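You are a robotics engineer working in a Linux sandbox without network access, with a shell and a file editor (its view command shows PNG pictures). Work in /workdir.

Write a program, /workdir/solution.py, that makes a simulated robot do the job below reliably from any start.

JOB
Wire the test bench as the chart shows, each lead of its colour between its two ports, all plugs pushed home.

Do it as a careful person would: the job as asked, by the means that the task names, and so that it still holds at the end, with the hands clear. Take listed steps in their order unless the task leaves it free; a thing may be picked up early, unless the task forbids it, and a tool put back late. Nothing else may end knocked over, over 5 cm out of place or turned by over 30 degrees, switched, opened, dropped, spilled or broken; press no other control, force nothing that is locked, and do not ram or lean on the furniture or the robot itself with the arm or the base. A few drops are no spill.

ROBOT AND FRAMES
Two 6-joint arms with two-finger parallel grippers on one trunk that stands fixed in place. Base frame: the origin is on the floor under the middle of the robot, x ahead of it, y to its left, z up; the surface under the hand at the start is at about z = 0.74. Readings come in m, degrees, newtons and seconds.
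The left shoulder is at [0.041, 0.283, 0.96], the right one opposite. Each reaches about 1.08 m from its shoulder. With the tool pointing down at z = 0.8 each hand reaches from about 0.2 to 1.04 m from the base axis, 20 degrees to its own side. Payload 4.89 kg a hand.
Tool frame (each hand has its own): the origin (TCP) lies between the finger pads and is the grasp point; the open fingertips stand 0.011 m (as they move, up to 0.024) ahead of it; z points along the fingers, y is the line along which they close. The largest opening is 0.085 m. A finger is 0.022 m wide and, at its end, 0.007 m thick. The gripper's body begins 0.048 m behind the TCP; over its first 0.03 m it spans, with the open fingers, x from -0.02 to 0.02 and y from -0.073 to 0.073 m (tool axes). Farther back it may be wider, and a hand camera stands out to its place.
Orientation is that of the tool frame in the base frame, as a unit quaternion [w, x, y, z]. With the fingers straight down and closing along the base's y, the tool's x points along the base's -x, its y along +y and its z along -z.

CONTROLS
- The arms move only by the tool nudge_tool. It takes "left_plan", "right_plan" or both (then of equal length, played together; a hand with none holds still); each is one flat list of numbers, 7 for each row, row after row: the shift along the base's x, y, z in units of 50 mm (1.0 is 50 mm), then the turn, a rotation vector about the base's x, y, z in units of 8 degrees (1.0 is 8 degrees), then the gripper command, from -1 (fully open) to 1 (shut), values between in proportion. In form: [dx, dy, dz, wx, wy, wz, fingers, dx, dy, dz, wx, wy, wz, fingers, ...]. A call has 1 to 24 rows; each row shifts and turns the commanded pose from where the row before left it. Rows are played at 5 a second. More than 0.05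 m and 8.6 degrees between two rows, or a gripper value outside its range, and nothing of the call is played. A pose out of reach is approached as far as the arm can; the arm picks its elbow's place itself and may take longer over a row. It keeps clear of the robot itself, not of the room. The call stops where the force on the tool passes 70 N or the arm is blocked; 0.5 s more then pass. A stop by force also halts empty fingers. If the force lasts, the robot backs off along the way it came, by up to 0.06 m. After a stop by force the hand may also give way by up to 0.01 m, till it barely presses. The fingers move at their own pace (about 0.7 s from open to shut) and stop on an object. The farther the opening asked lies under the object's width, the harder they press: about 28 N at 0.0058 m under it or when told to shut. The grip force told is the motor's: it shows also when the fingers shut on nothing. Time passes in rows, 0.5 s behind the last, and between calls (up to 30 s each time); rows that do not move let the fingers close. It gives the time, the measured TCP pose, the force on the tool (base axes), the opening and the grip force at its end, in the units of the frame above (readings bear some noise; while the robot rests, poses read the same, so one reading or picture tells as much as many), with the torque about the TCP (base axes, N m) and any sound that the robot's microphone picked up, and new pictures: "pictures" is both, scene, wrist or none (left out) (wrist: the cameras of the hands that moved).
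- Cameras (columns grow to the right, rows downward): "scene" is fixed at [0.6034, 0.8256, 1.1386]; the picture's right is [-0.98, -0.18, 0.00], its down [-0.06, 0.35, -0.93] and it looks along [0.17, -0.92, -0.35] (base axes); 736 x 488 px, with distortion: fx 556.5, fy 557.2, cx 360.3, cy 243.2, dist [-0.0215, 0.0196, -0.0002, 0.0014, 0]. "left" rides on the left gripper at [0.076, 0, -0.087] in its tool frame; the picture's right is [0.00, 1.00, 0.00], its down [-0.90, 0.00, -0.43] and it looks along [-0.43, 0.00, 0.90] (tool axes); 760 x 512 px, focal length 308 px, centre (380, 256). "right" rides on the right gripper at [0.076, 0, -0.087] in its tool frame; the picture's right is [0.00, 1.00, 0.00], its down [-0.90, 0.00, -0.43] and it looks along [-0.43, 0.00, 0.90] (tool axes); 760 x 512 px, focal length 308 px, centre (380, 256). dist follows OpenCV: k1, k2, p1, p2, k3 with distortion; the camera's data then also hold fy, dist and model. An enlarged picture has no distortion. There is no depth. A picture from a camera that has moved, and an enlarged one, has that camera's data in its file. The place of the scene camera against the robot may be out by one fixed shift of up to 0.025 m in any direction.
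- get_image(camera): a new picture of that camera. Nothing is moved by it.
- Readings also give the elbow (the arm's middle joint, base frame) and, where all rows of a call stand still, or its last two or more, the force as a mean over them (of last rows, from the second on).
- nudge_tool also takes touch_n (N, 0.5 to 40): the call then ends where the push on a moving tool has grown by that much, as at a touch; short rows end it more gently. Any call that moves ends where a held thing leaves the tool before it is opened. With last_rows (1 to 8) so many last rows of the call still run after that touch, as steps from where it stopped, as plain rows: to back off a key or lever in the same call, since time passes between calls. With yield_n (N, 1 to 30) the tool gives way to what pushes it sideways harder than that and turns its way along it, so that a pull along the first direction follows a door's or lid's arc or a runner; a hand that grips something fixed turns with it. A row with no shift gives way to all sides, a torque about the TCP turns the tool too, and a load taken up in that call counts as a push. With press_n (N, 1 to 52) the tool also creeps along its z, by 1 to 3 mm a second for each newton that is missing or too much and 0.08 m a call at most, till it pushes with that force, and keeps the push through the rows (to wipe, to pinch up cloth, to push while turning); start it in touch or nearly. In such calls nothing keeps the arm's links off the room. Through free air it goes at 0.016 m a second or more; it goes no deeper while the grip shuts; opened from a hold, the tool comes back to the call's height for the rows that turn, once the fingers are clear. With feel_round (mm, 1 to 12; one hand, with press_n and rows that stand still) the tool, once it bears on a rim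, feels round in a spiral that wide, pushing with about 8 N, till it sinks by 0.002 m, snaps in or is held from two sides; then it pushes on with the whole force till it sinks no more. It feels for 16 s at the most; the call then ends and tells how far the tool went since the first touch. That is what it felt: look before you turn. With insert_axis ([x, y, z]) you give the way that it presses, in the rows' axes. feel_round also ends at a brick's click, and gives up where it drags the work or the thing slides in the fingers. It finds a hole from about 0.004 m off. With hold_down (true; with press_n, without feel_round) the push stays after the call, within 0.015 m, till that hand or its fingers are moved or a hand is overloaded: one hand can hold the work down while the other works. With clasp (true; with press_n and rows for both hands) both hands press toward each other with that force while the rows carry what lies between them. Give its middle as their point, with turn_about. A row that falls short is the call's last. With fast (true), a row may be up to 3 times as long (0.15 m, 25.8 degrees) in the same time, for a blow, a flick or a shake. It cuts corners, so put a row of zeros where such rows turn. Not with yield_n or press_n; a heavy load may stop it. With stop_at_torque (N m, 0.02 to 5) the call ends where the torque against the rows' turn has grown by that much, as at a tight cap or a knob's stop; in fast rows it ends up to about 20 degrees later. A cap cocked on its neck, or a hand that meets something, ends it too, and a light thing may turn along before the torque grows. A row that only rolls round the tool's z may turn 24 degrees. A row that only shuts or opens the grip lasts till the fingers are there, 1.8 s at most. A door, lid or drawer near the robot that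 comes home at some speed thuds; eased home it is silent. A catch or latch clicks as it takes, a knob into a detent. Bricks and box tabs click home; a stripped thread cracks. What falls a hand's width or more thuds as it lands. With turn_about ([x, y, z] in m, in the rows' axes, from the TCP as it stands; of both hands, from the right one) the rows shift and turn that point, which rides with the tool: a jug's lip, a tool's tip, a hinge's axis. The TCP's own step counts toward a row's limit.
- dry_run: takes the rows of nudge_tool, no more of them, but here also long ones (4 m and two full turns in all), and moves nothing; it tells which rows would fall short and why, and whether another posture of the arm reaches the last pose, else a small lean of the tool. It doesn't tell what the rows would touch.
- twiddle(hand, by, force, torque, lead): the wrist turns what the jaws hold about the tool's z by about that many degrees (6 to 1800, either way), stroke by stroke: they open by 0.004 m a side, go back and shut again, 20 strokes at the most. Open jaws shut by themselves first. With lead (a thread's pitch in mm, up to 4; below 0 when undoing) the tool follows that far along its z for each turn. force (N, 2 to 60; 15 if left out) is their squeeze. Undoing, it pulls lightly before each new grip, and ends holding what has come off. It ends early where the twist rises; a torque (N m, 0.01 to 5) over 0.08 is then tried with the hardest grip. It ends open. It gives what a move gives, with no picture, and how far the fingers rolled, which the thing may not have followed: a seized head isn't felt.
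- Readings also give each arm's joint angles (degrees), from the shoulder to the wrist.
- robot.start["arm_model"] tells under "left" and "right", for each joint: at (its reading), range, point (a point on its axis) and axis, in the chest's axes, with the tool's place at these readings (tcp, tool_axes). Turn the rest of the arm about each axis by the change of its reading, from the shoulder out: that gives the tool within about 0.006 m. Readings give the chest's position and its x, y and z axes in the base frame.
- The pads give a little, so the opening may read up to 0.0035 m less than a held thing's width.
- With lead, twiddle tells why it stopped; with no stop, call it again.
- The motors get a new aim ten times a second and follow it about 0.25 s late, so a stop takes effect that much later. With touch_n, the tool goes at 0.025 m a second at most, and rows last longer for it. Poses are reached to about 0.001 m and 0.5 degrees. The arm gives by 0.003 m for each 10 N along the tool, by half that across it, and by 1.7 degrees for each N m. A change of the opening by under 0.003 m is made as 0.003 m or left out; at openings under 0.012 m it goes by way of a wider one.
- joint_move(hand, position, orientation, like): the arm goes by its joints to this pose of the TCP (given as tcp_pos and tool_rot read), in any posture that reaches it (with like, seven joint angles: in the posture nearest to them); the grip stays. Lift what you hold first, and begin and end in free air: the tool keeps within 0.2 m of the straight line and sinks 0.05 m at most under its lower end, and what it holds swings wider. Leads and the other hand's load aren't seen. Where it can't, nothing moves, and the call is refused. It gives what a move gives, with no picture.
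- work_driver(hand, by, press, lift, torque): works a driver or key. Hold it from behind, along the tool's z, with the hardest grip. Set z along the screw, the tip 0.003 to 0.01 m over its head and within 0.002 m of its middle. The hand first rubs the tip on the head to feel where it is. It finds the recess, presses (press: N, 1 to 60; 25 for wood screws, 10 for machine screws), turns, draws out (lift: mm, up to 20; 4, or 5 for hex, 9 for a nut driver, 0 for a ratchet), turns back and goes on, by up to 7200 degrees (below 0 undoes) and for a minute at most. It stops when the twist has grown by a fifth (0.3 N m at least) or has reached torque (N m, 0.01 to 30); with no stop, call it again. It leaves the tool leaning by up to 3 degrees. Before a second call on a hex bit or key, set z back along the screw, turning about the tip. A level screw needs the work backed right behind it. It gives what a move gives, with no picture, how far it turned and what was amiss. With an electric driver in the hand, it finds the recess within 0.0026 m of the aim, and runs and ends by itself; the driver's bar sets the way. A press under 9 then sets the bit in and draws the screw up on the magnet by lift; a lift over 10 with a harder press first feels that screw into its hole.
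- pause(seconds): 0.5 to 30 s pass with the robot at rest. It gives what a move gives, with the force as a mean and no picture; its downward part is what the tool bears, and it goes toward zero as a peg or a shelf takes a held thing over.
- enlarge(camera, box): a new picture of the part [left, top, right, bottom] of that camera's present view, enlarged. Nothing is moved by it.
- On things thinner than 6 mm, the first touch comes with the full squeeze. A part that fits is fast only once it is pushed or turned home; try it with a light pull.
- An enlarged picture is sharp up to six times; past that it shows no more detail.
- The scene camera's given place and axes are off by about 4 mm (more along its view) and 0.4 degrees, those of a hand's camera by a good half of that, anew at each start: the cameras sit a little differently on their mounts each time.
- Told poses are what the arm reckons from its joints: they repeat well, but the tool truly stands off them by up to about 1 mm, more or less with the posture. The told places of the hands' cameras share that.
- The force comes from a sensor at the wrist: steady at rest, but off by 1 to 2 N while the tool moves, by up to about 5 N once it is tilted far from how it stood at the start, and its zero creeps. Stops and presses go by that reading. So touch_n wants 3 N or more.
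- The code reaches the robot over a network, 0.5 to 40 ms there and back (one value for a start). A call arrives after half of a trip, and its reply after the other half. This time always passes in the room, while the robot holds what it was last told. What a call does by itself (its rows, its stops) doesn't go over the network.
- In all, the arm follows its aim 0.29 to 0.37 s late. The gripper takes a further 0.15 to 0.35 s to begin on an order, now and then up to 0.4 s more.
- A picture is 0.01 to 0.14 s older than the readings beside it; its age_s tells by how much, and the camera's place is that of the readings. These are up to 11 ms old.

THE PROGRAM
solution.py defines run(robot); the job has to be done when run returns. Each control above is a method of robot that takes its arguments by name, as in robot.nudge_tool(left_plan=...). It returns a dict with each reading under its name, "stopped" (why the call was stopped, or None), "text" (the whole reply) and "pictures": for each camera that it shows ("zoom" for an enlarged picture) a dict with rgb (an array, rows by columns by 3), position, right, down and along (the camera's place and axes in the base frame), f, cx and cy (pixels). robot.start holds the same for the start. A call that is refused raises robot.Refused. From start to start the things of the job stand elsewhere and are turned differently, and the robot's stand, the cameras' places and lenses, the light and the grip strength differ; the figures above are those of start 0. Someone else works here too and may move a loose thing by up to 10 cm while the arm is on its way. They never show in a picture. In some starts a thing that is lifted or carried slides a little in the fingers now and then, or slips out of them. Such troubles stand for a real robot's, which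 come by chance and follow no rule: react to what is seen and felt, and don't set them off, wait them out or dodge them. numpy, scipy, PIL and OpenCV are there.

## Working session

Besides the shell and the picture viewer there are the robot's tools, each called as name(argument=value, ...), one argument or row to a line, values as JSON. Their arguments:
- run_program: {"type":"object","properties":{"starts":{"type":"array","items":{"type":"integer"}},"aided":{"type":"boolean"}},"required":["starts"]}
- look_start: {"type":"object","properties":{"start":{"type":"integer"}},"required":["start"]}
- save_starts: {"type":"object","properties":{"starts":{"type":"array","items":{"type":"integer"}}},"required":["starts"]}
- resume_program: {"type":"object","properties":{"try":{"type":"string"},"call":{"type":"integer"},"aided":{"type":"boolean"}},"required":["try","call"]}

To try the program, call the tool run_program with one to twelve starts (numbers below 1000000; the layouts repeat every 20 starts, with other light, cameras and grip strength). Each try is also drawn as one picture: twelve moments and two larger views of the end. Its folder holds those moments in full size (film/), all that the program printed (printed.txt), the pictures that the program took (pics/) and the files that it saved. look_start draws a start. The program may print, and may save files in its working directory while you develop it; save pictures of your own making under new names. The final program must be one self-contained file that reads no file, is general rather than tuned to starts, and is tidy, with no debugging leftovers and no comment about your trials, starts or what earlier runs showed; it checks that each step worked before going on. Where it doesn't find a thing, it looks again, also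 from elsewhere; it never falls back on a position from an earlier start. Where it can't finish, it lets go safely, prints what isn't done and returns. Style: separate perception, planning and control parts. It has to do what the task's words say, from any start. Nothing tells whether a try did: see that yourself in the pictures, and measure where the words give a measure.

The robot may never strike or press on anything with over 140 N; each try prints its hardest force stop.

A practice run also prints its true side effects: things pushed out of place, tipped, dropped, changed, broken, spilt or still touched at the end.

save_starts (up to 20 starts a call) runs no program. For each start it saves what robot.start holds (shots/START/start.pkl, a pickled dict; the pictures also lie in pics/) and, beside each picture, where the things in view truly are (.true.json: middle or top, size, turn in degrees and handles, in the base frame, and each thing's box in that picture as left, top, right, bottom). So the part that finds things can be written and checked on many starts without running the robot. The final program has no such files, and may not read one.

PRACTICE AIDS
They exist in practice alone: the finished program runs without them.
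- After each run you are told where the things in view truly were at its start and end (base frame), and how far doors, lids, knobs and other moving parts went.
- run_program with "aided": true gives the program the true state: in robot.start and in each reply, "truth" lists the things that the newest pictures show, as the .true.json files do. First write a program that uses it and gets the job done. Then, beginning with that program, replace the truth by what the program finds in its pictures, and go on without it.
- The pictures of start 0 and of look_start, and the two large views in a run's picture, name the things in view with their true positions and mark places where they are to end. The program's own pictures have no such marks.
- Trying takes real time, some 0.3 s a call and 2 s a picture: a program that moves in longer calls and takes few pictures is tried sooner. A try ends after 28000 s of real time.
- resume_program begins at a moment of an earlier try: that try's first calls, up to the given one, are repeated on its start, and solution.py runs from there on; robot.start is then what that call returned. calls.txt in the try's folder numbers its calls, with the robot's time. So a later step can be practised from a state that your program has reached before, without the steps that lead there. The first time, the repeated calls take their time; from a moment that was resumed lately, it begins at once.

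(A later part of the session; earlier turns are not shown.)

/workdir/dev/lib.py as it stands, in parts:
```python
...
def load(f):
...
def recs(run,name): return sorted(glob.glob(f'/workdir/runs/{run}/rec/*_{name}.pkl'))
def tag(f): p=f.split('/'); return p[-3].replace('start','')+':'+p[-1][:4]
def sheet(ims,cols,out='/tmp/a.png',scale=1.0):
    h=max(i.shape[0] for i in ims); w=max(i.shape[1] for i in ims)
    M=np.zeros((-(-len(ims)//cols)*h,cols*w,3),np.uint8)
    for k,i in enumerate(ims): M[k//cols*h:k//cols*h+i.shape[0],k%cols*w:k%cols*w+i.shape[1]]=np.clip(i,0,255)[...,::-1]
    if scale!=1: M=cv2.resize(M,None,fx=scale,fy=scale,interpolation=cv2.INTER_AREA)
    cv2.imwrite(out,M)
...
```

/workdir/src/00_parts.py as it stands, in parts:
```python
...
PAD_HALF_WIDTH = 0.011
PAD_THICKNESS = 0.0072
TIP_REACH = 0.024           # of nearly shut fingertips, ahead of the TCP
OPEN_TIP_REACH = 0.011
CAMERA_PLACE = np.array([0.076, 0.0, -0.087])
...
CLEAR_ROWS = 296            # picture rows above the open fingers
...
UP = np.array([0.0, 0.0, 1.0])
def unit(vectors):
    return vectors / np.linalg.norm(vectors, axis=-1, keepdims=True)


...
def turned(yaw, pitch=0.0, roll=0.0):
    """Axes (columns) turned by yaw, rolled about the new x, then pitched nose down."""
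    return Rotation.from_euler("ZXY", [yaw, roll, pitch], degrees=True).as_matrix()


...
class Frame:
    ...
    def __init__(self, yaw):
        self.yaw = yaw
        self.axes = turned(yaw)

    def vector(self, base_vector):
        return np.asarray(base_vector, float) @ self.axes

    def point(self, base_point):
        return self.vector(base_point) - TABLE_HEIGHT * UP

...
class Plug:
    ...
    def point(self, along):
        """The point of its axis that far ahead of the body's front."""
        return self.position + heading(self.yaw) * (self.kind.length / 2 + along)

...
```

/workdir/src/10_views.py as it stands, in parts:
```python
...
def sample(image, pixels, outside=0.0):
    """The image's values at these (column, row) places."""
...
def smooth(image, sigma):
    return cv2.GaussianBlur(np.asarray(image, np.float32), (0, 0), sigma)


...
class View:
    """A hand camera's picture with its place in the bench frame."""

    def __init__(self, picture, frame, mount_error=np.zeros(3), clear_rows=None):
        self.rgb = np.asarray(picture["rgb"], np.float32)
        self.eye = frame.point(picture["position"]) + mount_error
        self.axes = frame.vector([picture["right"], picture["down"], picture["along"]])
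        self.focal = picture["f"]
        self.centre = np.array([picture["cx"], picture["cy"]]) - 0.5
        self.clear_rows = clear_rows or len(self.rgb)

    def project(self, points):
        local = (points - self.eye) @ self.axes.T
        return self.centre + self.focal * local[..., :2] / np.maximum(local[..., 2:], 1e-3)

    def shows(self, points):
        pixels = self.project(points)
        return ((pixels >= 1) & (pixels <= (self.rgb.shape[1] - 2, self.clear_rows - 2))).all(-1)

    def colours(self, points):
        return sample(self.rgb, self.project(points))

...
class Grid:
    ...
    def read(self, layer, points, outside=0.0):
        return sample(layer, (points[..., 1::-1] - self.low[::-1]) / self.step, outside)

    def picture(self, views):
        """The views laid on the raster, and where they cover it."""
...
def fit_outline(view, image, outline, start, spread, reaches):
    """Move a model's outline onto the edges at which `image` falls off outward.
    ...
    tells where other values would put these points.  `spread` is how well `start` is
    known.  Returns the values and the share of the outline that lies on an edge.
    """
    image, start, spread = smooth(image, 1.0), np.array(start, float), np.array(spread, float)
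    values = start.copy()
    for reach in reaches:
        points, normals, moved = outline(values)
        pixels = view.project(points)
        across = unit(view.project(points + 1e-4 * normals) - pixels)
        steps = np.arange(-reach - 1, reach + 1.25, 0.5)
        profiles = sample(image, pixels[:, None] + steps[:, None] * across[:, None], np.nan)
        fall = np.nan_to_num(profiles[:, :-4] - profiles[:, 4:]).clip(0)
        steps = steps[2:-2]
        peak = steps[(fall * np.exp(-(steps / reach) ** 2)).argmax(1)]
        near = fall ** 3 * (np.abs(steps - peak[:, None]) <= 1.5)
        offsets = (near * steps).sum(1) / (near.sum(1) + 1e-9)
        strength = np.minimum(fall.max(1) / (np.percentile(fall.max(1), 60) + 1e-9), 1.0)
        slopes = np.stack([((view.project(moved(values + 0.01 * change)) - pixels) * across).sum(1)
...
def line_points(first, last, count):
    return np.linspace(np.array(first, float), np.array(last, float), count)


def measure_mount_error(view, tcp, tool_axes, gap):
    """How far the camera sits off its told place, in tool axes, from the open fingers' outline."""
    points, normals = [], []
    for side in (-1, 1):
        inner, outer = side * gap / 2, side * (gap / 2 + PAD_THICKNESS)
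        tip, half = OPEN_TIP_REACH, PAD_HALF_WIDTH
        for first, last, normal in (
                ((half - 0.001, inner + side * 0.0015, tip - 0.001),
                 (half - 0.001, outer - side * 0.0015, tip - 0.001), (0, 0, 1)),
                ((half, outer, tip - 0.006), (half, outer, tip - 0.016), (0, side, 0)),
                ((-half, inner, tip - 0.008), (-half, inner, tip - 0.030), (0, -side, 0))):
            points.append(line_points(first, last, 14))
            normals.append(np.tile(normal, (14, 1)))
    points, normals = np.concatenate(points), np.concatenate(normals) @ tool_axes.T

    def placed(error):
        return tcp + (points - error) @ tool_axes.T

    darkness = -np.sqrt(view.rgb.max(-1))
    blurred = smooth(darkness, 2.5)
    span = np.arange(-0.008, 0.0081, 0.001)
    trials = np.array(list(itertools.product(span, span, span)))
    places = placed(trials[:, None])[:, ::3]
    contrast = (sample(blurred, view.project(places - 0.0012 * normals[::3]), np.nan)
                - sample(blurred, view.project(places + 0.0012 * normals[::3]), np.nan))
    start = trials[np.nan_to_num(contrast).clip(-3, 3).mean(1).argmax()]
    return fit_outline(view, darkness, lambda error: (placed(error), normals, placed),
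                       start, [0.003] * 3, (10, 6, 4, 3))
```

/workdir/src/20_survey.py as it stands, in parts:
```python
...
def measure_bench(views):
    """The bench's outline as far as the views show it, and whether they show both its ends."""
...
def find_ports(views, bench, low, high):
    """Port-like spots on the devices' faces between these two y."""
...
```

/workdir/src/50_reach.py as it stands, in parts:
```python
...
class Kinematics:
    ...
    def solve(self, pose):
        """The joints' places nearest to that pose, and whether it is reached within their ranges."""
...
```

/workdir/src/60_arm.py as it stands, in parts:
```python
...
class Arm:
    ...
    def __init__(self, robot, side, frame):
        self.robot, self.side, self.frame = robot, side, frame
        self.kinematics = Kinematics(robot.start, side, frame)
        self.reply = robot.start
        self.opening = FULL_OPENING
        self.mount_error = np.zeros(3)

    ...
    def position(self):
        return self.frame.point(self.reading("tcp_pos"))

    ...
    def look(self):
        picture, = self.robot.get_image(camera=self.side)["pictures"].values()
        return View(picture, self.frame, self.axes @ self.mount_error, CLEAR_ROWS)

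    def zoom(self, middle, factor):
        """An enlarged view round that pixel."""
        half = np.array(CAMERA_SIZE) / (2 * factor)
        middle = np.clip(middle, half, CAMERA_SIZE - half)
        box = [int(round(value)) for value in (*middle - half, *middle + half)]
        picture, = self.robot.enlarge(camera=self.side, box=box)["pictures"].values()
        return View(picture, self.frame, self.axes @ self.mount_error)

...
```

View /tmp/a.png

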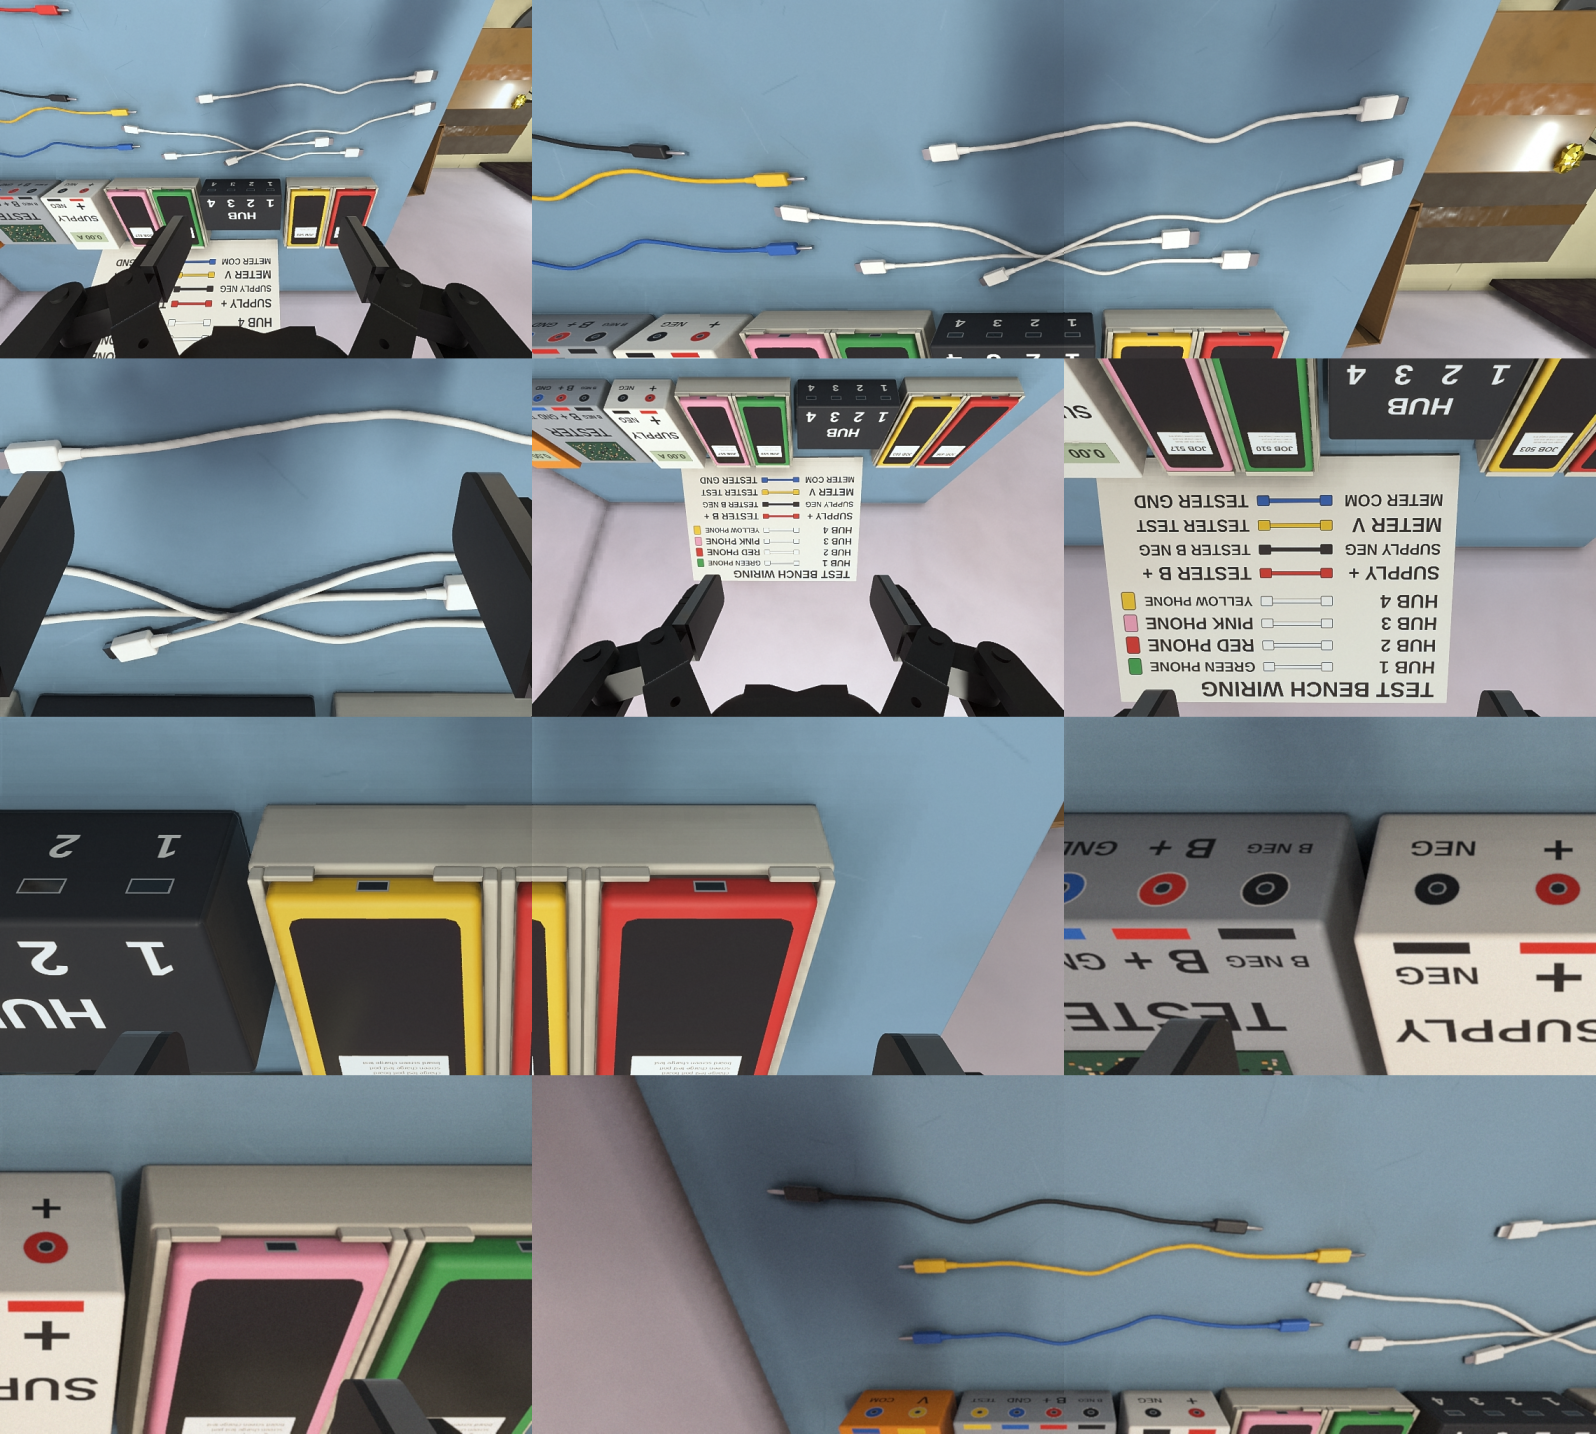

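```bash
cd /workdir && cat > /tmp/t.py <<'E'
exec(open('/workdir/dev/lib.py').read())
ims=[]
for f in recs('008_*','mount')[:6]:
    v,p,R,gap=load(f)
    im=255*(v.rgb/255)**0.5
    ims.append(cv2.resize(np.hstack([im[120:512,0:170],im[120:512,590:760]]),None,fx=1.6,fy=1.6,interpolation=cv2.INTER_CUBIC))
    print(gap,v.focal)
sheet(ims,3)
E
python3 /tmp/t.py
```

```text
0.0851 802.9
0.0851 802.9
0.0851 802.9
0.0851 802.9
0.0852 802.9
0.0852 802.9
```

View /tmp/a.png

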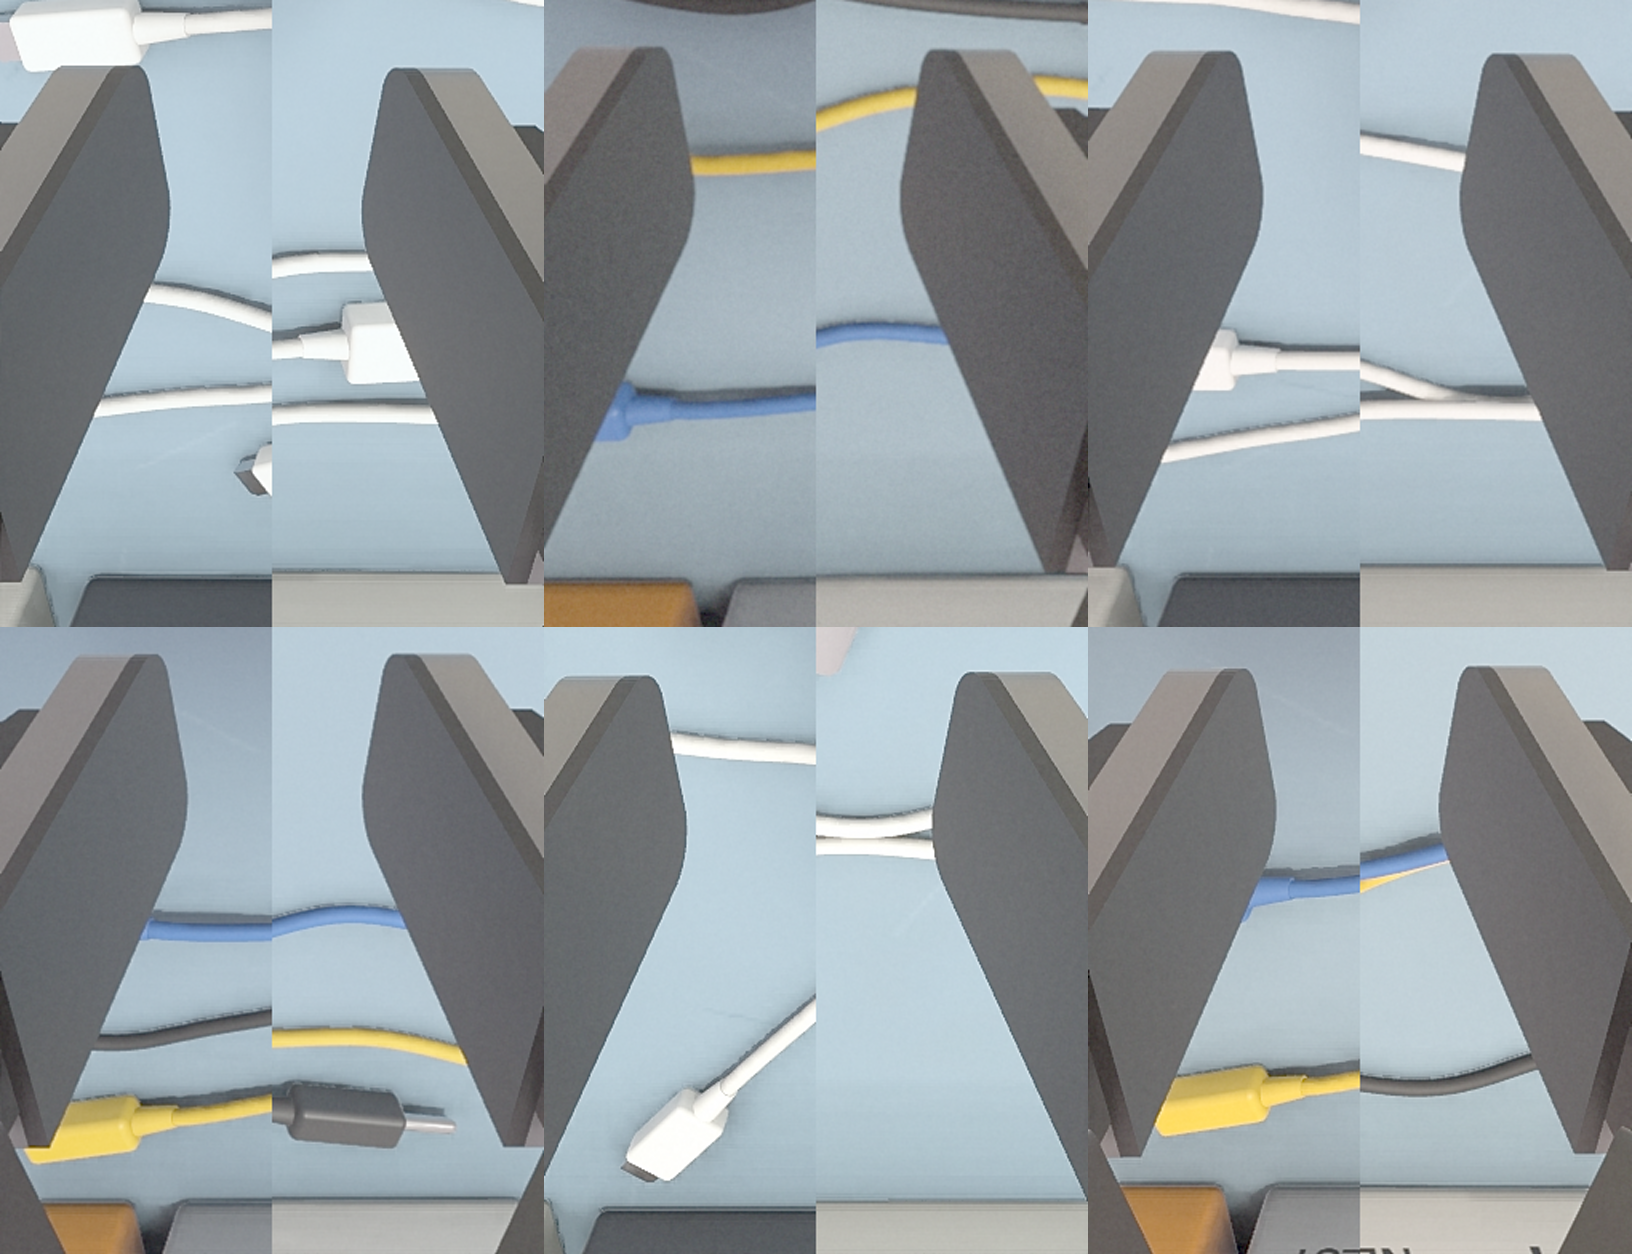

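```bash
cd /workdir && python3 - <<'E'
p='/workdir/src/10_views.py'; s=open(p).read()
a=s.index('def measure_mount_error')
s=s[:a]+'''def measure_mount_error(view, tcp, tool_axes, gap):
    """How far the camera sits off its told place, in tool axes, from the open fingers' outline.

    Also returns the share of the outline that was found.
    """
    tip, half = OPEN_TIP_REACH, PAD_HALF_WIDTH
    corner_x, corner_z = half - 0.17 * PAD_CORNER, tip - 0.45 * PAD_CORNER
    points, normals = [], []
    for side in (-1, 1):
        inner = side * gap / 2
        for first, last, normal in (
                ((corner_x, inner + side * 0.001, corner_z), (corner_x, inner + side * 0.005, corner_z),
                 (0.83, 0, 0.55)),
                ((0.6 * half, inner, tip), (-0.6 * half, inner, tip), (0, -side, 0)),
                ((-half, inner, tip - 0.005), (-half, inner, tip - 0.030), (0, -side, 0))):
            points.append(line_points(first, last, 20))
            normals.append(np.tile(normal, (20, 1)))
    points, normals = np.concatenate(points), np.concatenate(normals) @ tool_axes.T

    def placed(error):
        return tcp + (points - error) @ tool_axes.T

    darkness = -view.rgb[..., 2]
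    blurred = smooth(darkness, 3.0)
    span = np.arange(-0.008, 0.0081, 0.001)
    trials = np.array(list(itertools.product(span, span, span)))
    places = placed(trials[:, None])[:, ::3]
    contrast = (sample(blurred, view.project(places - 0.001 * normals[::3]), np.nan)
                - sample(blurred, view.project(places + 0.001 * normals[::3]), np.nan))
    start = trials[np.nan_to_num(contrast).clip(-40, 40).mean(1).argmax()]
    return fit_outline(view, darkness, lambda error: (placed(error), normals, placed),
                       start, [0.003] * 3, (10, 6, 4, 3))
'''
s=s.replace('''        across = unit(view.project(points + 1e-4 * normals) - pixels)
''','''        across = unit(view.project(points + 1e-4 * normals) - pixels)
''')
open(p,'w').write(s)
p='/workdir/src/00_parts.py'; s=open(p).read()
s=s.replace("PAD_THICKNESS = 0.0072\n","PAD_THICKNESS = 0.0072\nPAD_CORNER = 0.003\n")
open(p,'w').write(s)
E
sed -n '/^def fit_outline/,/^def line_points/p' src/10_views.py | head -5
```

```text
def fit_outline(view, image, outline, start, spread, reaches):
    """Move a model's outline onto the edges at which `image` falls off outward.

    `outline(values)` gives the outline's points and outward normals, and a function that
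    tells where other values would put these points.  `spread` is how well `start` is
```

```bash
cd /workdir && python3 - <<'E'
p='/workdir/src/10_views.py'; s=open(p).read()
a=s.index('def fit_outline')
s=s[:a]+'''def fit_outline(view, image, outline, placed, start, spread, reaches):
    """Move a model's outline onto the edges at which `image` falls off outward.

    `outline(values)` gives short pieces of the outline as pairs of the model's points, which
    run clockwise round it in the picture, and `placed(values, points)` puts such points in
    the bench frame.  `spread` is how well `start` is known, and `reaches` how many pixels
    the rounds search.  Returns the values and the share of the outline that lies on an edge.
    """
    image, start, spread = smooth(image, 1.0), np.array(start, float), np.array(spread, float)
    values = start.copy()
    for reach in reaches:
        pieces = outline(values)
        ends = view.project(placed(values, pieces))
        pixels, outward = ends.mean(1), unit(ends[:, 1] - ends[:, 0])[:, ::-1] * (1, -1)
        steps = np.arange(-reach - 1, reach + 1.25, 0.5)
        profiles = sample(image, pixels[:, None] + steps[:, None] * outward[:, None], np.nan)
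        fall, steps = np.nan_to_num(profiles[:, :-4] - profiles[:, 4:]).clip(0), steps[2:-2]
        peak = steps[(fall * np.exp(-(steps / reach) ** 2)).argmax(1)]
        near = fall ** 3 * (np.abs(steps - peak[:, None]) <= 1.5)
        offsets = (near * steps).sum(1) / (near.sum(1) + 1e-9)
        strength = np.minimum(fall.max(1) / (np.percentile(fall.max(1), 60) + 1e-9), 1.0)
        moved = [view.project(placed(values + 0.01 * change, pieces)).mean(1) for change in np.diag(spread)]
        slopes = ((moved - pixels) * outward).sum(-1).T / 0.01
        step = np.zeros(len(values))
        for _ in range(8):
            misses = offsets - slopes @ step
            weights = 0.1 * strength / (1 + (misses / (0.3 * reach)) ** 2) ** 2
            step = np.linalg.solve((slopes.T * weights) @ slopes + np.eye(len(values)),
                                   slopes.T @ (weights * offsets) + (start - values) / spread)
        values = values + step * spread
    return values, float(np.mean((np.abs(misses) < 1.5) & (strength > 0.3)))


def pieces_of(first, last, count):
    """A line cut into so many pieces, each a pair of points."""
    points = np.linspace(np.array(first, float), np.array(last, float), count + 1)
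    return np.stack([points[:-1], points[1:]], axis=1)


def best_outline_match(view, image, pieces, placed, trials):
    """Of these trial values, those that put the outline on the steepest edges."""
    ends = view.project(np.array([placed(values, pieces) for values in trials]))
    pixels, outward = ends.mean(2), 4.0 * unit(ends[:, :, 1] - ends[:, :, 0])[..., ::-1] * (1, -1)
    image = smooth(image, 3.0)
    fall = sample(image, pixels - outward, np.nan) - sample(image, pixels + outward, np.nan)
    return trials[np.nan_to_num(fall).clip(-40, 40).mean(1).argmax()]


def measure_mount_error(view, tcp, tool_axes, gap):
    """How far the camera sits off its told place, in tool axes, from the open fingers' outline.

    Also returns the share of the outline that was found.
    """
    tip, half, inner = OPEN_TIP_REACH, PAD_HALF_WIDTH, -gap / 2
    corner_x, corner_z = half - 0.17 * PAD_CORNER, tip - 0.45 * PAD_CORNER
    finger = np.concatenate([
        pieces_of((corner_x, inner - 0.005, corner_z), (corner_x, inner - 0.001, corner_z), 20),
        pieces_of((0.6 * half, inner, tip), (-0.6 * half, inner, tip), 20),
        pieces_of((-half, inner, tip - 0.005), (-half, inner, tip - 0.030), 20)])
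    pieces = np.concatenate([finger, finger[:, ::-1] * (1, -1, 1)])

    def placed(error, points):
        return tcp + (points - error) @ tool_axes.T

    darkness = -view.rgb[..., 2]
    trials = np.array(list(itertools.product(np.arange(-0.008, 0.0081, 0.001), repeat=3)))
    start = best_outline_match(view, darkness, pieces[::3], placed, trials)
    return fit_outline(view, darkness, lambda _: pieces, placed, start, [0.003] * 3, (10, 6, 4, 3))
'''
open(p,'w').write(s)
E
cat > /tmp/t.py <<'E'
exec(open('/workdir/dev/lib.py').read())
E=[]
for f in recs('008_*','mount'):
    v,p,R,gap=load(f); t=time.time()
    e,q=measure_mount_error(v,p,R,gap); told=(v.eye-p)@R
    print(tag(f),e*1e3,'%.2f'%q,(told-CAMERA_PLACE)*1e3,'%.2f'%(time.time()-t)); E.append(e*1e3)
E=np.array(E); print(E.mean(0),E.std(0))
E
python3 /tmp/t.py
```

```text
008_0:0005 [ 4.3806  0.7863 -1.6014] 0.67 [-0.6266 -0.3469  0.3513] 0.22
008_0:0020 [0.2228 2.4559 1.4564] 0.57 [ 0.3252 -0.2113 -0.8528] 0.30
008_1:0005 [ 2.4356 -0.0633 -1.441 ] 0.62 [-0.6736  0.1983  0.049 ] 0.24
008_1:0020 [ 1.2447  0.1282 -4.7428] 0.56 [ 0.2996 -0.1778 -0.4004] 0.29
008_10:0005 [-1.5195  0.4479  3.6561] 0.67 [-0.8629  0.223   0.3457] 0.28
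008_10:0020 [ 3.4591  0.7069 -5.8009] 0.64 [ 0.183  -0.7154 -0.2569] 0.27
008_12:0005 [-0.279  -0.1499 -3.166 ] 0.67 [-0.89   -0.2473  0.0964] 0.28
008_12:0020 [-1.9362 -0.9955  1.1113] 0.51 [ 0.5018  0.1094 -0.6012] 0.21
008_14:0005 [-0.412  -0.579  -2.9706] 0.68 [-0.1226  0.7786 -0.0584] 0.16
008_14:0020 [ 1.9638 -0.5203 -1.6586] 0.67 [-0.7716 -0.3745 -0.4554] 0.15
008_15:0005 [-1.4035  1.0709  4.3017] 0.66 [-0.7711  0.0708  0.2499] 0.16
008_15:0020 [ 0.8683 -0.4545 -2.7247] 0.66 [ 0.0034 -0.4581 -0.2108] 0.15
008_16:0005 [ 0.5699 -4.5738  1.5471] 0.67 [-0.209   0.4788  0.3142] 0.15
008_16:0020 [ 0.6316 -4.2993  1.7982] 0.67 [-0.1234  0.4806  0.1426] 0.15
008_4:0005 [ 1.5346  0.6033 -2.4593] 0.67 [-0.0231  0.3572 -0.1589] 0.16
008_4:0020 [ 3.4063  1.9517 -3.2184] 0.54 [-1.5719 -0.6802 -0.9452] 0.20
008_6:0005 [ 0.5549 -1.7709  4.3786] 0.50 [-0.9015  0.5746  0.1004] 0.19
008_6:0020 [ 1.8753 -1.0081  2.2868] 0.62 [-0.1955 -0.6956 -0.597 ] 0.21
008_8:0005 [ 0.2258 -0.4982 -0.7007] 0.67 [-0.5739  0.2812 -0.051 ] 0.27
008_8:0020 [2.118  1.7659 0.5749] 0.67 [ 0.0551 -0.5698 -0.2983] 0.26
[ 0.997  -0.2498 -0.4687] [1.6543 1.7348 2.8974]
```

```bash
cd /workdir && cat > /tmp/t.py <<'E'
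exec(open('/workdir/dev/lib.py').read())
ims=[]
_fo=fit_outline
def fit_outline(view,image,outline,placed,*a):
    r=_fo(view,image,outline,placed,*a)
    im=cv2.resize(255*(view.rgb/255)**0.5,None,fx=2,fy=2,interpolation=cv2.INTER_CUBIC)
    for p in view.project(placed(r[0],outline(r[0]))).mean(1): cv2.circle(im,tuple(np.round(p*2+0.5).astype(int)),1,(255,0,0),-1)
    ims.append(np.hstack([im[280:1024,0:260],im[280:1024,-260:]])); return r
for f in recs('008_*','mount')[:3]:
    v,p,R,gap=load(f); measure_mount_error(v,p,R,gap)
sheet(ims,3)
E
python3 /tmp/t.py
```

```text
(no output)
```

View /tmp/a.png

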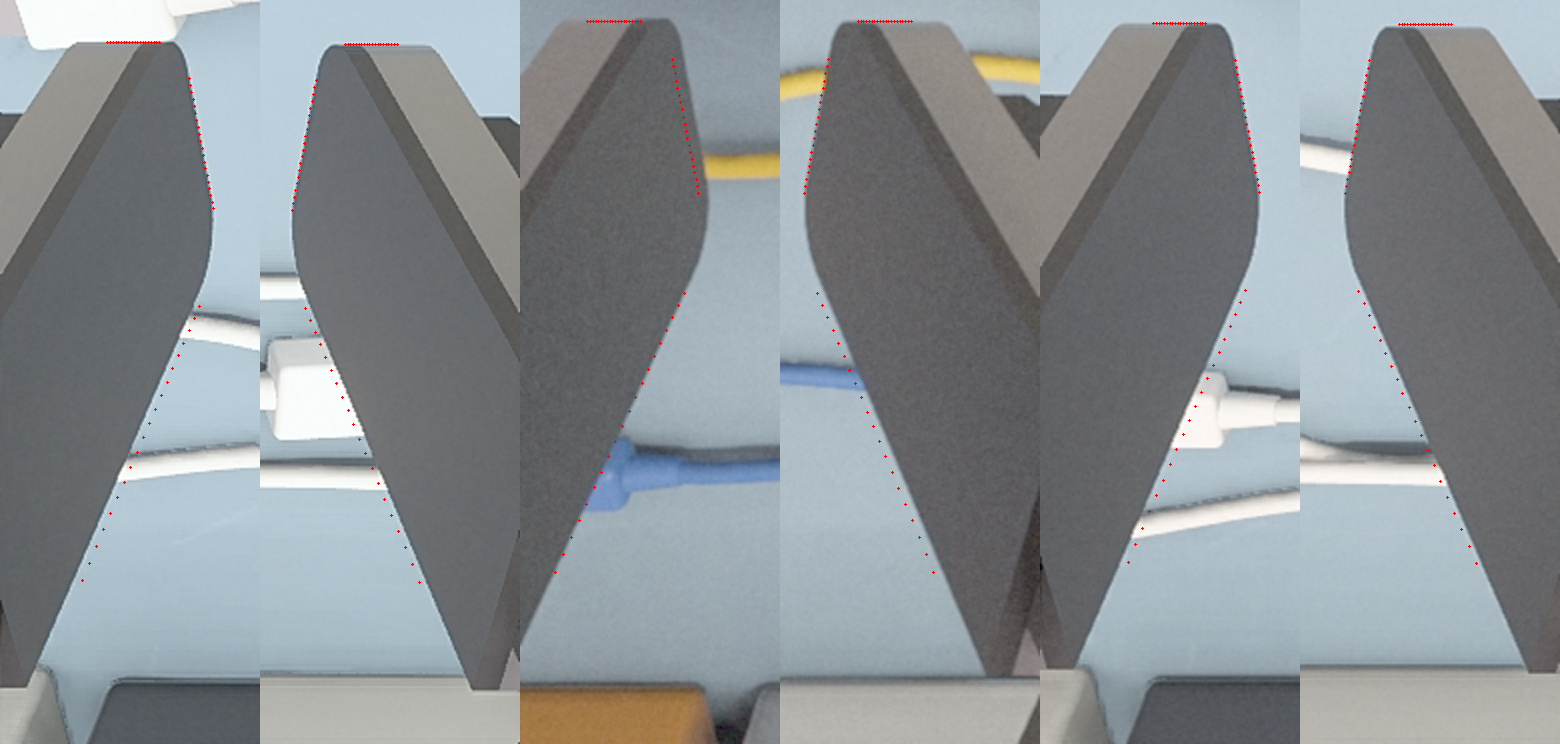

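```bash
cd /workdir && cat > /tmp/t.py <<'E'
exec(open('/workdir/dev/lib.py').read())
def mm(view,tcp,R,gap,free):
    tip, half, inner = OPEN_TIP_REACH, PAD_HALF_WIDTH, -gap / 2
    finger = np.concatenate([
        pieces_of((half, inner - 0.005, tip), (half, inner - 0.001, tip), 20),
        pieces_of((0.4 * half, inner, tip), (-0.4 * half, inner, tip), 20),
        pieces_of((-half, inner, tip - 0.007), (-half, inner, tip - 0.034), 20)])
    pieces = np.concatenate([finger, finger[:, ::-1] * (1, -1, 1)])
    def placed(v,p):
        p=p.copy(); c=(p[...,0]>0.0109); p[c]-=v[3]*np.array([0.17,0,0.45])
        p[...,1]+=np.sign(p[...,1])*v[4]*(p[...,2]-tip)
        p=p+np.cross(v[5:8],p)
        return tcp+(p-v[:3])@R.T
    dark=-view.rgb[...,2]
    trials=np.array([(*t,0.0055,0,0,0,0) for t in itertools.product(np.arange(-0.008, 0.0081, 0.001), repeat=3)])
    st=best_outline_match(view,dark,pieces[::3],placed,trials)
    return fit_outline(view,dark,lambda _:pieces,placed,st,[0.005]*3+free,(10,6,4,3,3))
for free in ([0.005,1e-6,1e-6,1e-6,0.01],[0.005,0.03,1e-6,1e-6,0.01]):
  E=[]
  for f in recs('008_*','mount'):
    v,p,R,gap=load(f); e,q=mm(v,p,R,gap,free); E.append([*e*1e3,q])
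  E=np.array(E); print(E[::3].round(2)); print(E.mean(0),E.std(0))
E
python3 /tmp/t.py
```

```text
[[ 3.34  0.79 -1.62  5.21 -0.   -0.   -0.    1.26  0.99]
 [ 0.32  0.12 -4.78  5.32  0.    0.    0.   -3.    0.87]
 [-1.2  -0.16 -3.18  5.09  0.    0.    0.    1.95  1.  ]
 [ 1.04 -0.54 -1.68  5.06  0.    0.    0.   -0.94  0.97]
 [-0.07 -4.61  1.49  4.95  0.    0.    0.   -5.43  0.97]
 [ 3.36  1.65 -4.17  5.25  0.   -0.   -0.    7.88  0.88]
 [-0.67 -0.48 -0.71  4.94  0.   -0.    0.    0.01  1.  ]]
[ 0.254  -0.2624 -0.673   5.161   0.      0.      0.     -1.4983  0.9517] [1.6474 1.6951 2.8116 0.1443 0.     0.     0.     3.8243 0.0583]
[[ 3.37  0.79 -1.62  5.15 -0.59 -0.   -0.    1.26  0.99]
 [ 0.31  0.12 -4.78  5.35  0.3   0.    0.   -3.    0.86]
 [-1.32 -0.16 -3.18  5.34  2.75  0.    0.    1.94  1.  ]
 [ 0.98 -0.54 -1.68  5.2   1.66  0.    0.   -0.96  0.97]
 [-0.26 -4.6   1.5   5.32  4.87  0.    0.   -5.32  0.97]
 [ 3.32  1.65 -4.17  5.33  1.4  -0.   -0.    7.88  0.89]
 [-0.79 -0.48 -0.71  5.2   3.13 -0.    0.    0.06  1.  ]]
[ 0.2156 -0.2619 -0.6726  5.2403  0.9138  0.      0.     -1.4734  0.9508] [1.6441 1.6943 2.8118 0.1156 2.2139 0.     0.     3.8085 0.0578]
```

```bash
cd /workdir && python3 - <<'E'
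p='/workdir/src/10_views.py'; s=open(p).read()
a=s.index('def measure_mount_error')
s=s[:a]+'''def measure_mount(view, tcp, tool_axes, gap):
    """How the camera sits off its told place, from the outline of the open fingers.

    Returns its shift in tool axes and its roll about the tool's z, and the share of the
    outline that was found.
    """
    tip, half, inner = OPEN_TIP_REACH, PAD_HALF_WIDTH, -gap / 2
    corner_x, corner_z = half - 0.17 * PAD_CORNER, tip - 0.45 * PAD_CORNER
    finger = np.concatenate([
        pieces_of((corner_x, inner - 0.005, corner_z), (corner_x, inner - 0.001, corner_z), 20),
        pieces_of((0.4 * half, inner, tip), (-0.4 * half, inner, tip), 20),
        pieces_of((-half, inner, tip - 0.007), (-half, inner, tip - 0.034), 20)])
    pieces = np.concatenate([finger, finger[:, ::-1] * (1, -1, 1)])

    def placed(error, points):
        from_eye = points - CAMERA_PLACE - error[:3]
        from_eye = from_eye - np.radians(error[3]) * np.cross(UP, from_eye)
        return tcp + (CAMERA_PLACE + from_eye) @ tool_axes.T

    darkness = -view.rgb[..., 2]
    span = np.arange(-0.009, 0.0091, 0.001)
    trials = np.array(list(itertools.product(span, span, span, [0.0])))
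    start = best_outline_match(view, darkness, pieces[::3], placed, trials)
    return fit_outline(view, darkness, lambda _: pieces, placed, start, [0.004] * 3 + [0.3], (10, 6, 4, 3, 3))
'''
s=s.replace('''    def __init__(self, picture, frame, mount_error=np.zeros(3), clear_rows=None):
        self.rgb = np.asarray(picture["rgb"], np.float32)
        self.eye = frame.point(picture["position"]) + mount_error
        self.axes = frame.vector([picture["right"], picture["down"], picture["along"]])
''','''    def __init__(self, picture, frame, clear_rows=None):
        self.rgb = np.asarray(picture["rgb"], np.float32)
        self.eye = frame.point(picture["position"])
        self.axes = frame.vector([picture["right"], picture["down"], picture["along"]])
''')
s=s.replace('''    def project(self, points):
''','''    def corrected(self, mount_error, tool_axes):
        """Take the camera's measured shift and roll on its mount into account."""
        self.eye = self.eye + tool_axes @ mount_error[:3]
        self.axes = Rotation.from_rotvec(mount_error[3] * tool_axes[:, 2], degrees=True).apply(self.axes)
        return self

    def project(self, points):
''')
open(p,'w').write(s)
p='/workdir/src/00_parts.py'; s=open(p).read()
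s=s.replace("PAD_CORNER = 0.003\n","PAD_CORNER = 0.0052\n")
open(p,'w').write(s)
p='/workdir/src/60_arm.py'; s=open(p).read()
s=s.replace("self.mount_error = np.zeros(3)","self.mount_error = np.zeros(4)")
s=s.replace("View(picture, self.frame, self.axes @ self.mount_error, CLEAR_ROWS)","View(picture, self.frame, CLEAR_ROWS).corrected(self.mount_error, self.axes)")
s=s.replace("View(picture, self.frame, self.axes @ self.mount_error)","View(picture, self.frame).corrected(self.mount_error, self.axes)")
open(p,'w').write(s)
E
cat > /tmp/t.py <<'E'
exec(open('/workdir/dev/lib.py').read())
ims=[]
for s in (0,1,4,6,8,10,12,14,15,16):
    r=f'008_start{s}'
    bench,_=measure_bench(load(recs(r,'bench')[0])[0])
    out=[];strip=[]
    for k,fm in enumerate(recs(r,'mount')):
        v,p,R,gap=load(fm); e,q=measure_mount(v,p,R,gap)
        for f in recs(r,'sweep')[2*k:2*k+2]:
            vs=[v.corrected(e,turned(0,160)) for v in load(f)[0]]
            t=time.time();ps=find_ports(vs,bench,bench.right,bench.left)
            out+=[(round(p.position[1]-bench.left+.408,3),p.kind.name[0],round(p.score,2),round(p.position[2]*1e3,1)) for p in ps]
            for v in vs:
                y,z=np.arange(bench.left-.05,bench.right+.05,-0.0005),np.arange(0.06,0.02,-0.0005)
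                P=np.stack(np.broadcast_arrays(bench.face+.001,y,z[:,None]),-1)
                strip.append((v.colours(P),v.shows(P)))
    im=np.zeros_like(strip[0][0])
    for c,m in strip: im[m]=c[m]
    ims.append(im)
    print(s,'%.2f'%q,' '.join('%.3f%s%.2f/%.1f'%o for o in sorted(out)[::-1]))
sheet(ims,1)
E
python3 /tmp/t.py
```

```text
0 0.87 0.282n0.87/35.0 0.252w0.45/36.5 0.196n0.92/35.3 0.126n0.57/35.5 0.125w0.77/35.5 0.121n0.60/35.8 0.120w0.84/35.8 0.089n0.59/35.5 0.088w0.78/35.5 0.083w0.80/35.8 0.082n0.58/35.8 0.053n0.65/35.8 0.052w0.80/35.8 0.016n0.61/35.8 0.015w0.84/35.8 0.015w0.82/36.0 0.014n0.59/36.0 -0.030w0.46/37.3 -0.061n0.87/36.0 -0.090w0.46/37.5 -0.111w0.48/38.0 -0.142n0.90/37.3 -0.221t0.95/38.3 -0.221t0.95/38.0 -0.262t0.94/38.5 -0.317t0.88/38.5 -0.319t0.87/38.8 -0.351t0.86/38.8 -0.354t0.86/38.8 -0.386t0.84/38.8 -0.420t0.88/39.0 -0.478t0.77/39.3 -0.518t0.84/39.5
1 0.87 0.309w0.45/37.3 0.280n0.91/36.0 0.250w0.46/37.5 0.195n0.90/36.0 0.123w0.86/36.3 0.122n0.65/36.3 0.120w0.92/36.0 0.119n0.66/36.0 0.087n0.63/36.3 0.086w0.85/36.3 0.085n0.67/36.0 0.084w0.90/36.0 0.050w0.85/36.5 0.049n0.64/36.5 0.013w0.86/36.5 0.013w0.85/36.3 0.012n0.64/36.5 0.012n0.64/36.3 -0.061n0.80/36.3 -0.088n0.45/34.0 -0.090w0.45/37.5 -0.117w0.49/41.8 -0.121n0.47/37.0 -0.147n0.92/40.8 -0.161n0.45/37.0 -0.171n0.47/37.0 -0.225t0.95/40.8 -0.225t0.93/40.8 -0.265t0.95/40.8 -0.322t0.87/40.5 -0.322t0.83/40.5 -0.356t0.85/40.3 -0.356t0.83/40.5 -0.390t0.81/40.3 -0.424t0.86/40.3 -0.481t0.76/39.8 -0.521t0.82/39.8
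4 0.89 0.279n0.91/40.5 0.250w0.46/42.0 0.195n0.92/40.8 0.122n0.66/40.5 0.122n0.65/41.0 0.121w0.93/40.5 0.121w0.90/41.0 0.086n0.65/41.0 0.086n0.64/40.5 0.085w0.87/40.5 0.085w0.52/40.8 0.049w0.89/40.8 0.048n0.63/40.8 0.014n0.65/40.8 0.013w0.94/40.8 0.013w0.89/40.8 0.012n0.66/40.8 -0.061n0.89/40.8 -0.090w0.46/42.3 -0.114w0.48/39.5 -0.118n0.50/34.8 -0.145n0.90/38.8 -0.170n0.47/34.8 -0.223t0.94/39.0 -0.223t0.82/39.3 -0.264t0.94/39.3 -0.319t0.87/38.5 -0.321t0.85/39.3 -0.354t0.86/38.5 -0.355t0.83/39.3 -0.388t0.83/38.5 -0.422t0.87/38.5 -0.479t0.75/38.8 -0.519t0.82/39.0
6 0.97 0.274n0.88/37.0 0.244w0.46/38.5 0.189n0.90/36.3 0.117w0.86/36.8 0.116n0.69/36.8 0.113w0.84/36.0 0.112n0.68/36.0 0.081w0.85/36.8 0.080n0.68/36.8 0.044w0.85/36.5 0.043n0.68/36.5 0.008n0.68/36.3 0.007w0.86/36.3 0.006n0.71/36.3 -0.068n0.86/35.8 -0.097w0.46/37.0 -0.118w0.47/38.0 -0.149n0.91/37.3 -0.228t0.95/37.5 -0.228t0.94/37.5 -0.269t0.95/37.5 -0.323t0.89/37.0 -0.327t0.91/37.5 -0.357t0.87/37.0 -0.361t0.88/37.5 -0.392t0.86/37.0 -0.427t0.89/37.0 -0.485t0.80/37.3 -0.525t0.84/37.3
8 0.99 0.290n0.52/34.3 0.275n0.90/43.0 0.274n0.48/34.0 0.261n0.54/34.0 0.247w0.47/44.3 0.207n0.45/34.0 0.193n0.89/42.3 0.120w0.84/41.8 0.120n0.53/41.8 0.118n0.55/42.3 0.117w0.91/42.3 0.085n0.53/41.5 0.084w0.85/41.5 0.082n0.55/42.0 0.081w0.89/42.0 0.047n0.56/41.8 0.046w0.89/41.8 0.011n0.54/41.5 0.010w0.87/41.3 0.010w0.86/41.5 0.010n0.55/41.3 -0.063n0.89/40.8 -0.090n0.47/35.0 -0.119w0.49/42.5 -0.122n0.49/38.0 -0.148n0.88/41.8 -0.173n0.48/37.5 -0.226t0.92/41.3 -0.226t0.92/41.3 -0.266t0.92/40.8 -0.322t0.84/40.3 -0.323t0.80/40.8 -0.357t0.84/40.0 -0.357t0.80/40.5 -0.391t0.80/40.3 -0.425t0.85/40.0 -0.482t0.74/39.5 -0.522t0.82/39.3
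10 0.87 0.275n0.92/42.0 0.248n0.47/34.5 0.246w0.46/43.0 0.192n0.92/41.0 0.118w0.91/40.3 0.118n0.59/40.3 0.117w0.92/40.8 0.116n0.59/40.8 0.081w0.91/40.3 0.080n0.59/40.3 0.045w0.87/39.8 0.044n0.58/39.8 0.009w0.82/39.5 0.008n0.61/39.5 -0.065n0.88/38.5 -0.090n0.48/35.0 -0.118w0.48/42.5 -0.119n0.48/34.8 -0.148n0.90/41.5 -0.163n0.46/37.5 -0.174n0.51/34.3 -0.226t0.95/41.3 -0.226t0.94/41.3 -0.267t0.97/40.8 -0.322t0.84/40.3 -0.324t0.89/40.3 -0.356t0.84/39.8 -0.359t0.86/39.8 -0.391t0.83/39.5 -0.425t0.87/39.0 -0.483t0.80/38.5 -0.523t0.85/38.3
12 0.80 0.307w0.45/45.5 0.293n0.54/35.0 0.279n0.90/44.0 0.265n0.56/34.8 0.251n0.47/36.8 0.250w0.47/45.3 0.211n0.54/34.8 0.197n0.91/43.5 0.194n0.48/34.8 0.182n0.54/34.5 0.166n0.45/36.3 0.125n0.68/43.3 0.124w0.93/43.3 0.120w0.91/43.0 0.119n0.67/43.0 0.089n0.67/43.0 0.088w0.91/43.0 0.085w0.91/42.8 0.084n0.67/42.8 0.050n0.66/42.5 0.049w0.90/42.5 0.014w0.93/42.5 0.014w0.90/42.5 0.013n0.67/42.5 0.013n0.66/42.5 -0.059n0.92/42.0 -0.078n0.54/36.0 -0.090n0.47/38.0 -0.116n0.46/34.5 -0.117w0.47/45.5 -0.121n0.46/41.0 -0.128n0.46/37.5 -0.134n0.50/36.0 -0.147n0.91/45.0 -0.151n0.51/36.3 -0.161n0.58/36.3 -0.172n0.48/38.0 -0.223t0.90/45.5 -0.223t0.90/45.3 -0.262t0.89/45.5 -0.318t0.75/45.5 -0.322t0.75/43.8 -0.352t0.77/45.5 -0.355t0.77/43.8 -0.389t0.73/43.8 -0.422t0.84/44.0 -0.478t0.70/44.0 -0.518t0.79/44.3
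14 0.97 0.278n0.90/41.0 0.194n0.87/41.0 0.121w0.92/41.0 0.121n0.66/41.0 0.120w0.89/41.0 0.120n0.66/41.0 0.085w0.90/41.0 0.084w0.84/41.0 0.084n0.68/41.0 0.083n0.65/41.0 0.048w0.90/41.0 0.047n0.70/41.0 0.012w0.92/41.0 0.012w0.91/41.0 0.011n0.68/41.0 0.011n0.68/41.0 -0.061n0.91/41.0 -0.090w0.45/42.3 -0.117w0.46/41.3 -0.147n0.93/40.5 -0.225t0.95/40.5 -0.225t0.95/40.5 -0.265t0.96/40.5 -0.322t0.87/40.3 -0.322t0.83/40.5 -0.356t0.84/40.0 -0.356t0.82/40.3 -0.390t0.79/40.3 -0.424t0.87/40.0 -0.481t0.77/39.8 -0.521t0.82/39.8
15 0.97 0.277n0.92/40.0 0.248w0.47/41.5 0.193n0.90/40.3 0.120n0.63/40.5 0.119w0.93/41.0 0.119w0.93/40.5 0.118n0.61/41.0 0.084n0.62/41.0 0.083w0.96/41.0 0.048n0.62/41.0 0.047w0.95/41.0 0.012n0.59/41.3 0.011w0.93/41.3 0.011w0.87/41.3 0.010n0.62/41.3 -0.063n0.93/41.3 -0.091w0.45/42.5 -0.115w0.46/40.3 -0.119n0.47/35.5 -0.145n0.93/39.8 -0.170n0.45/36.0 -0.223t0.94/40.3 -0.224t0.95/40.5 -0.264t0.95/40.5 -0.320t0.86/40.8 -0.321t0.84/40.8 -0.354t0.85/41.0 -0.355t0.83/40.8 -0.389t0.80/41.0 -0.423t0.87/41.3 -0.479t0.73/41.5 -0.519t0.81/42.0
16 0.92 0.273n0.91/39.8 0.189n0.92/39.5 0.189n0.92/38.8 0.116n0.66/38.8 0.115w0.95/38.8 0.115w0.93/38.8 0.114n0.67/38.8 0.080n0.66/38.8 0.080n0.65/38.8 0.079w0.90/38.8 0.079w0.90/38.8 0.044n0.67/38.5 0.043w0.94/38.5 0.043w0.93/38.5 0.042n0.67/38.5 0.008n0.60/38.5 0.008n0.60/38.5 0.007w0.90/38.5 0.007w0.89/38.5 0.007w0.89/38.5 0.006n0.65/38.5 -0.037w0.46/39.8 -0.067n0.94/38.3 -0.067n0.92/38.5 -0.095w0.45/39.5 -0.121w0.47/39.3 -0.125n0.49/34.5 -0.151n0.94/38.3 -0.175n0.46/34.3 -0.228t0.95/38.5 -0.268t0.95/38.5 -0.325t0.88/38.3 -0.359t0.84/38.0
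```

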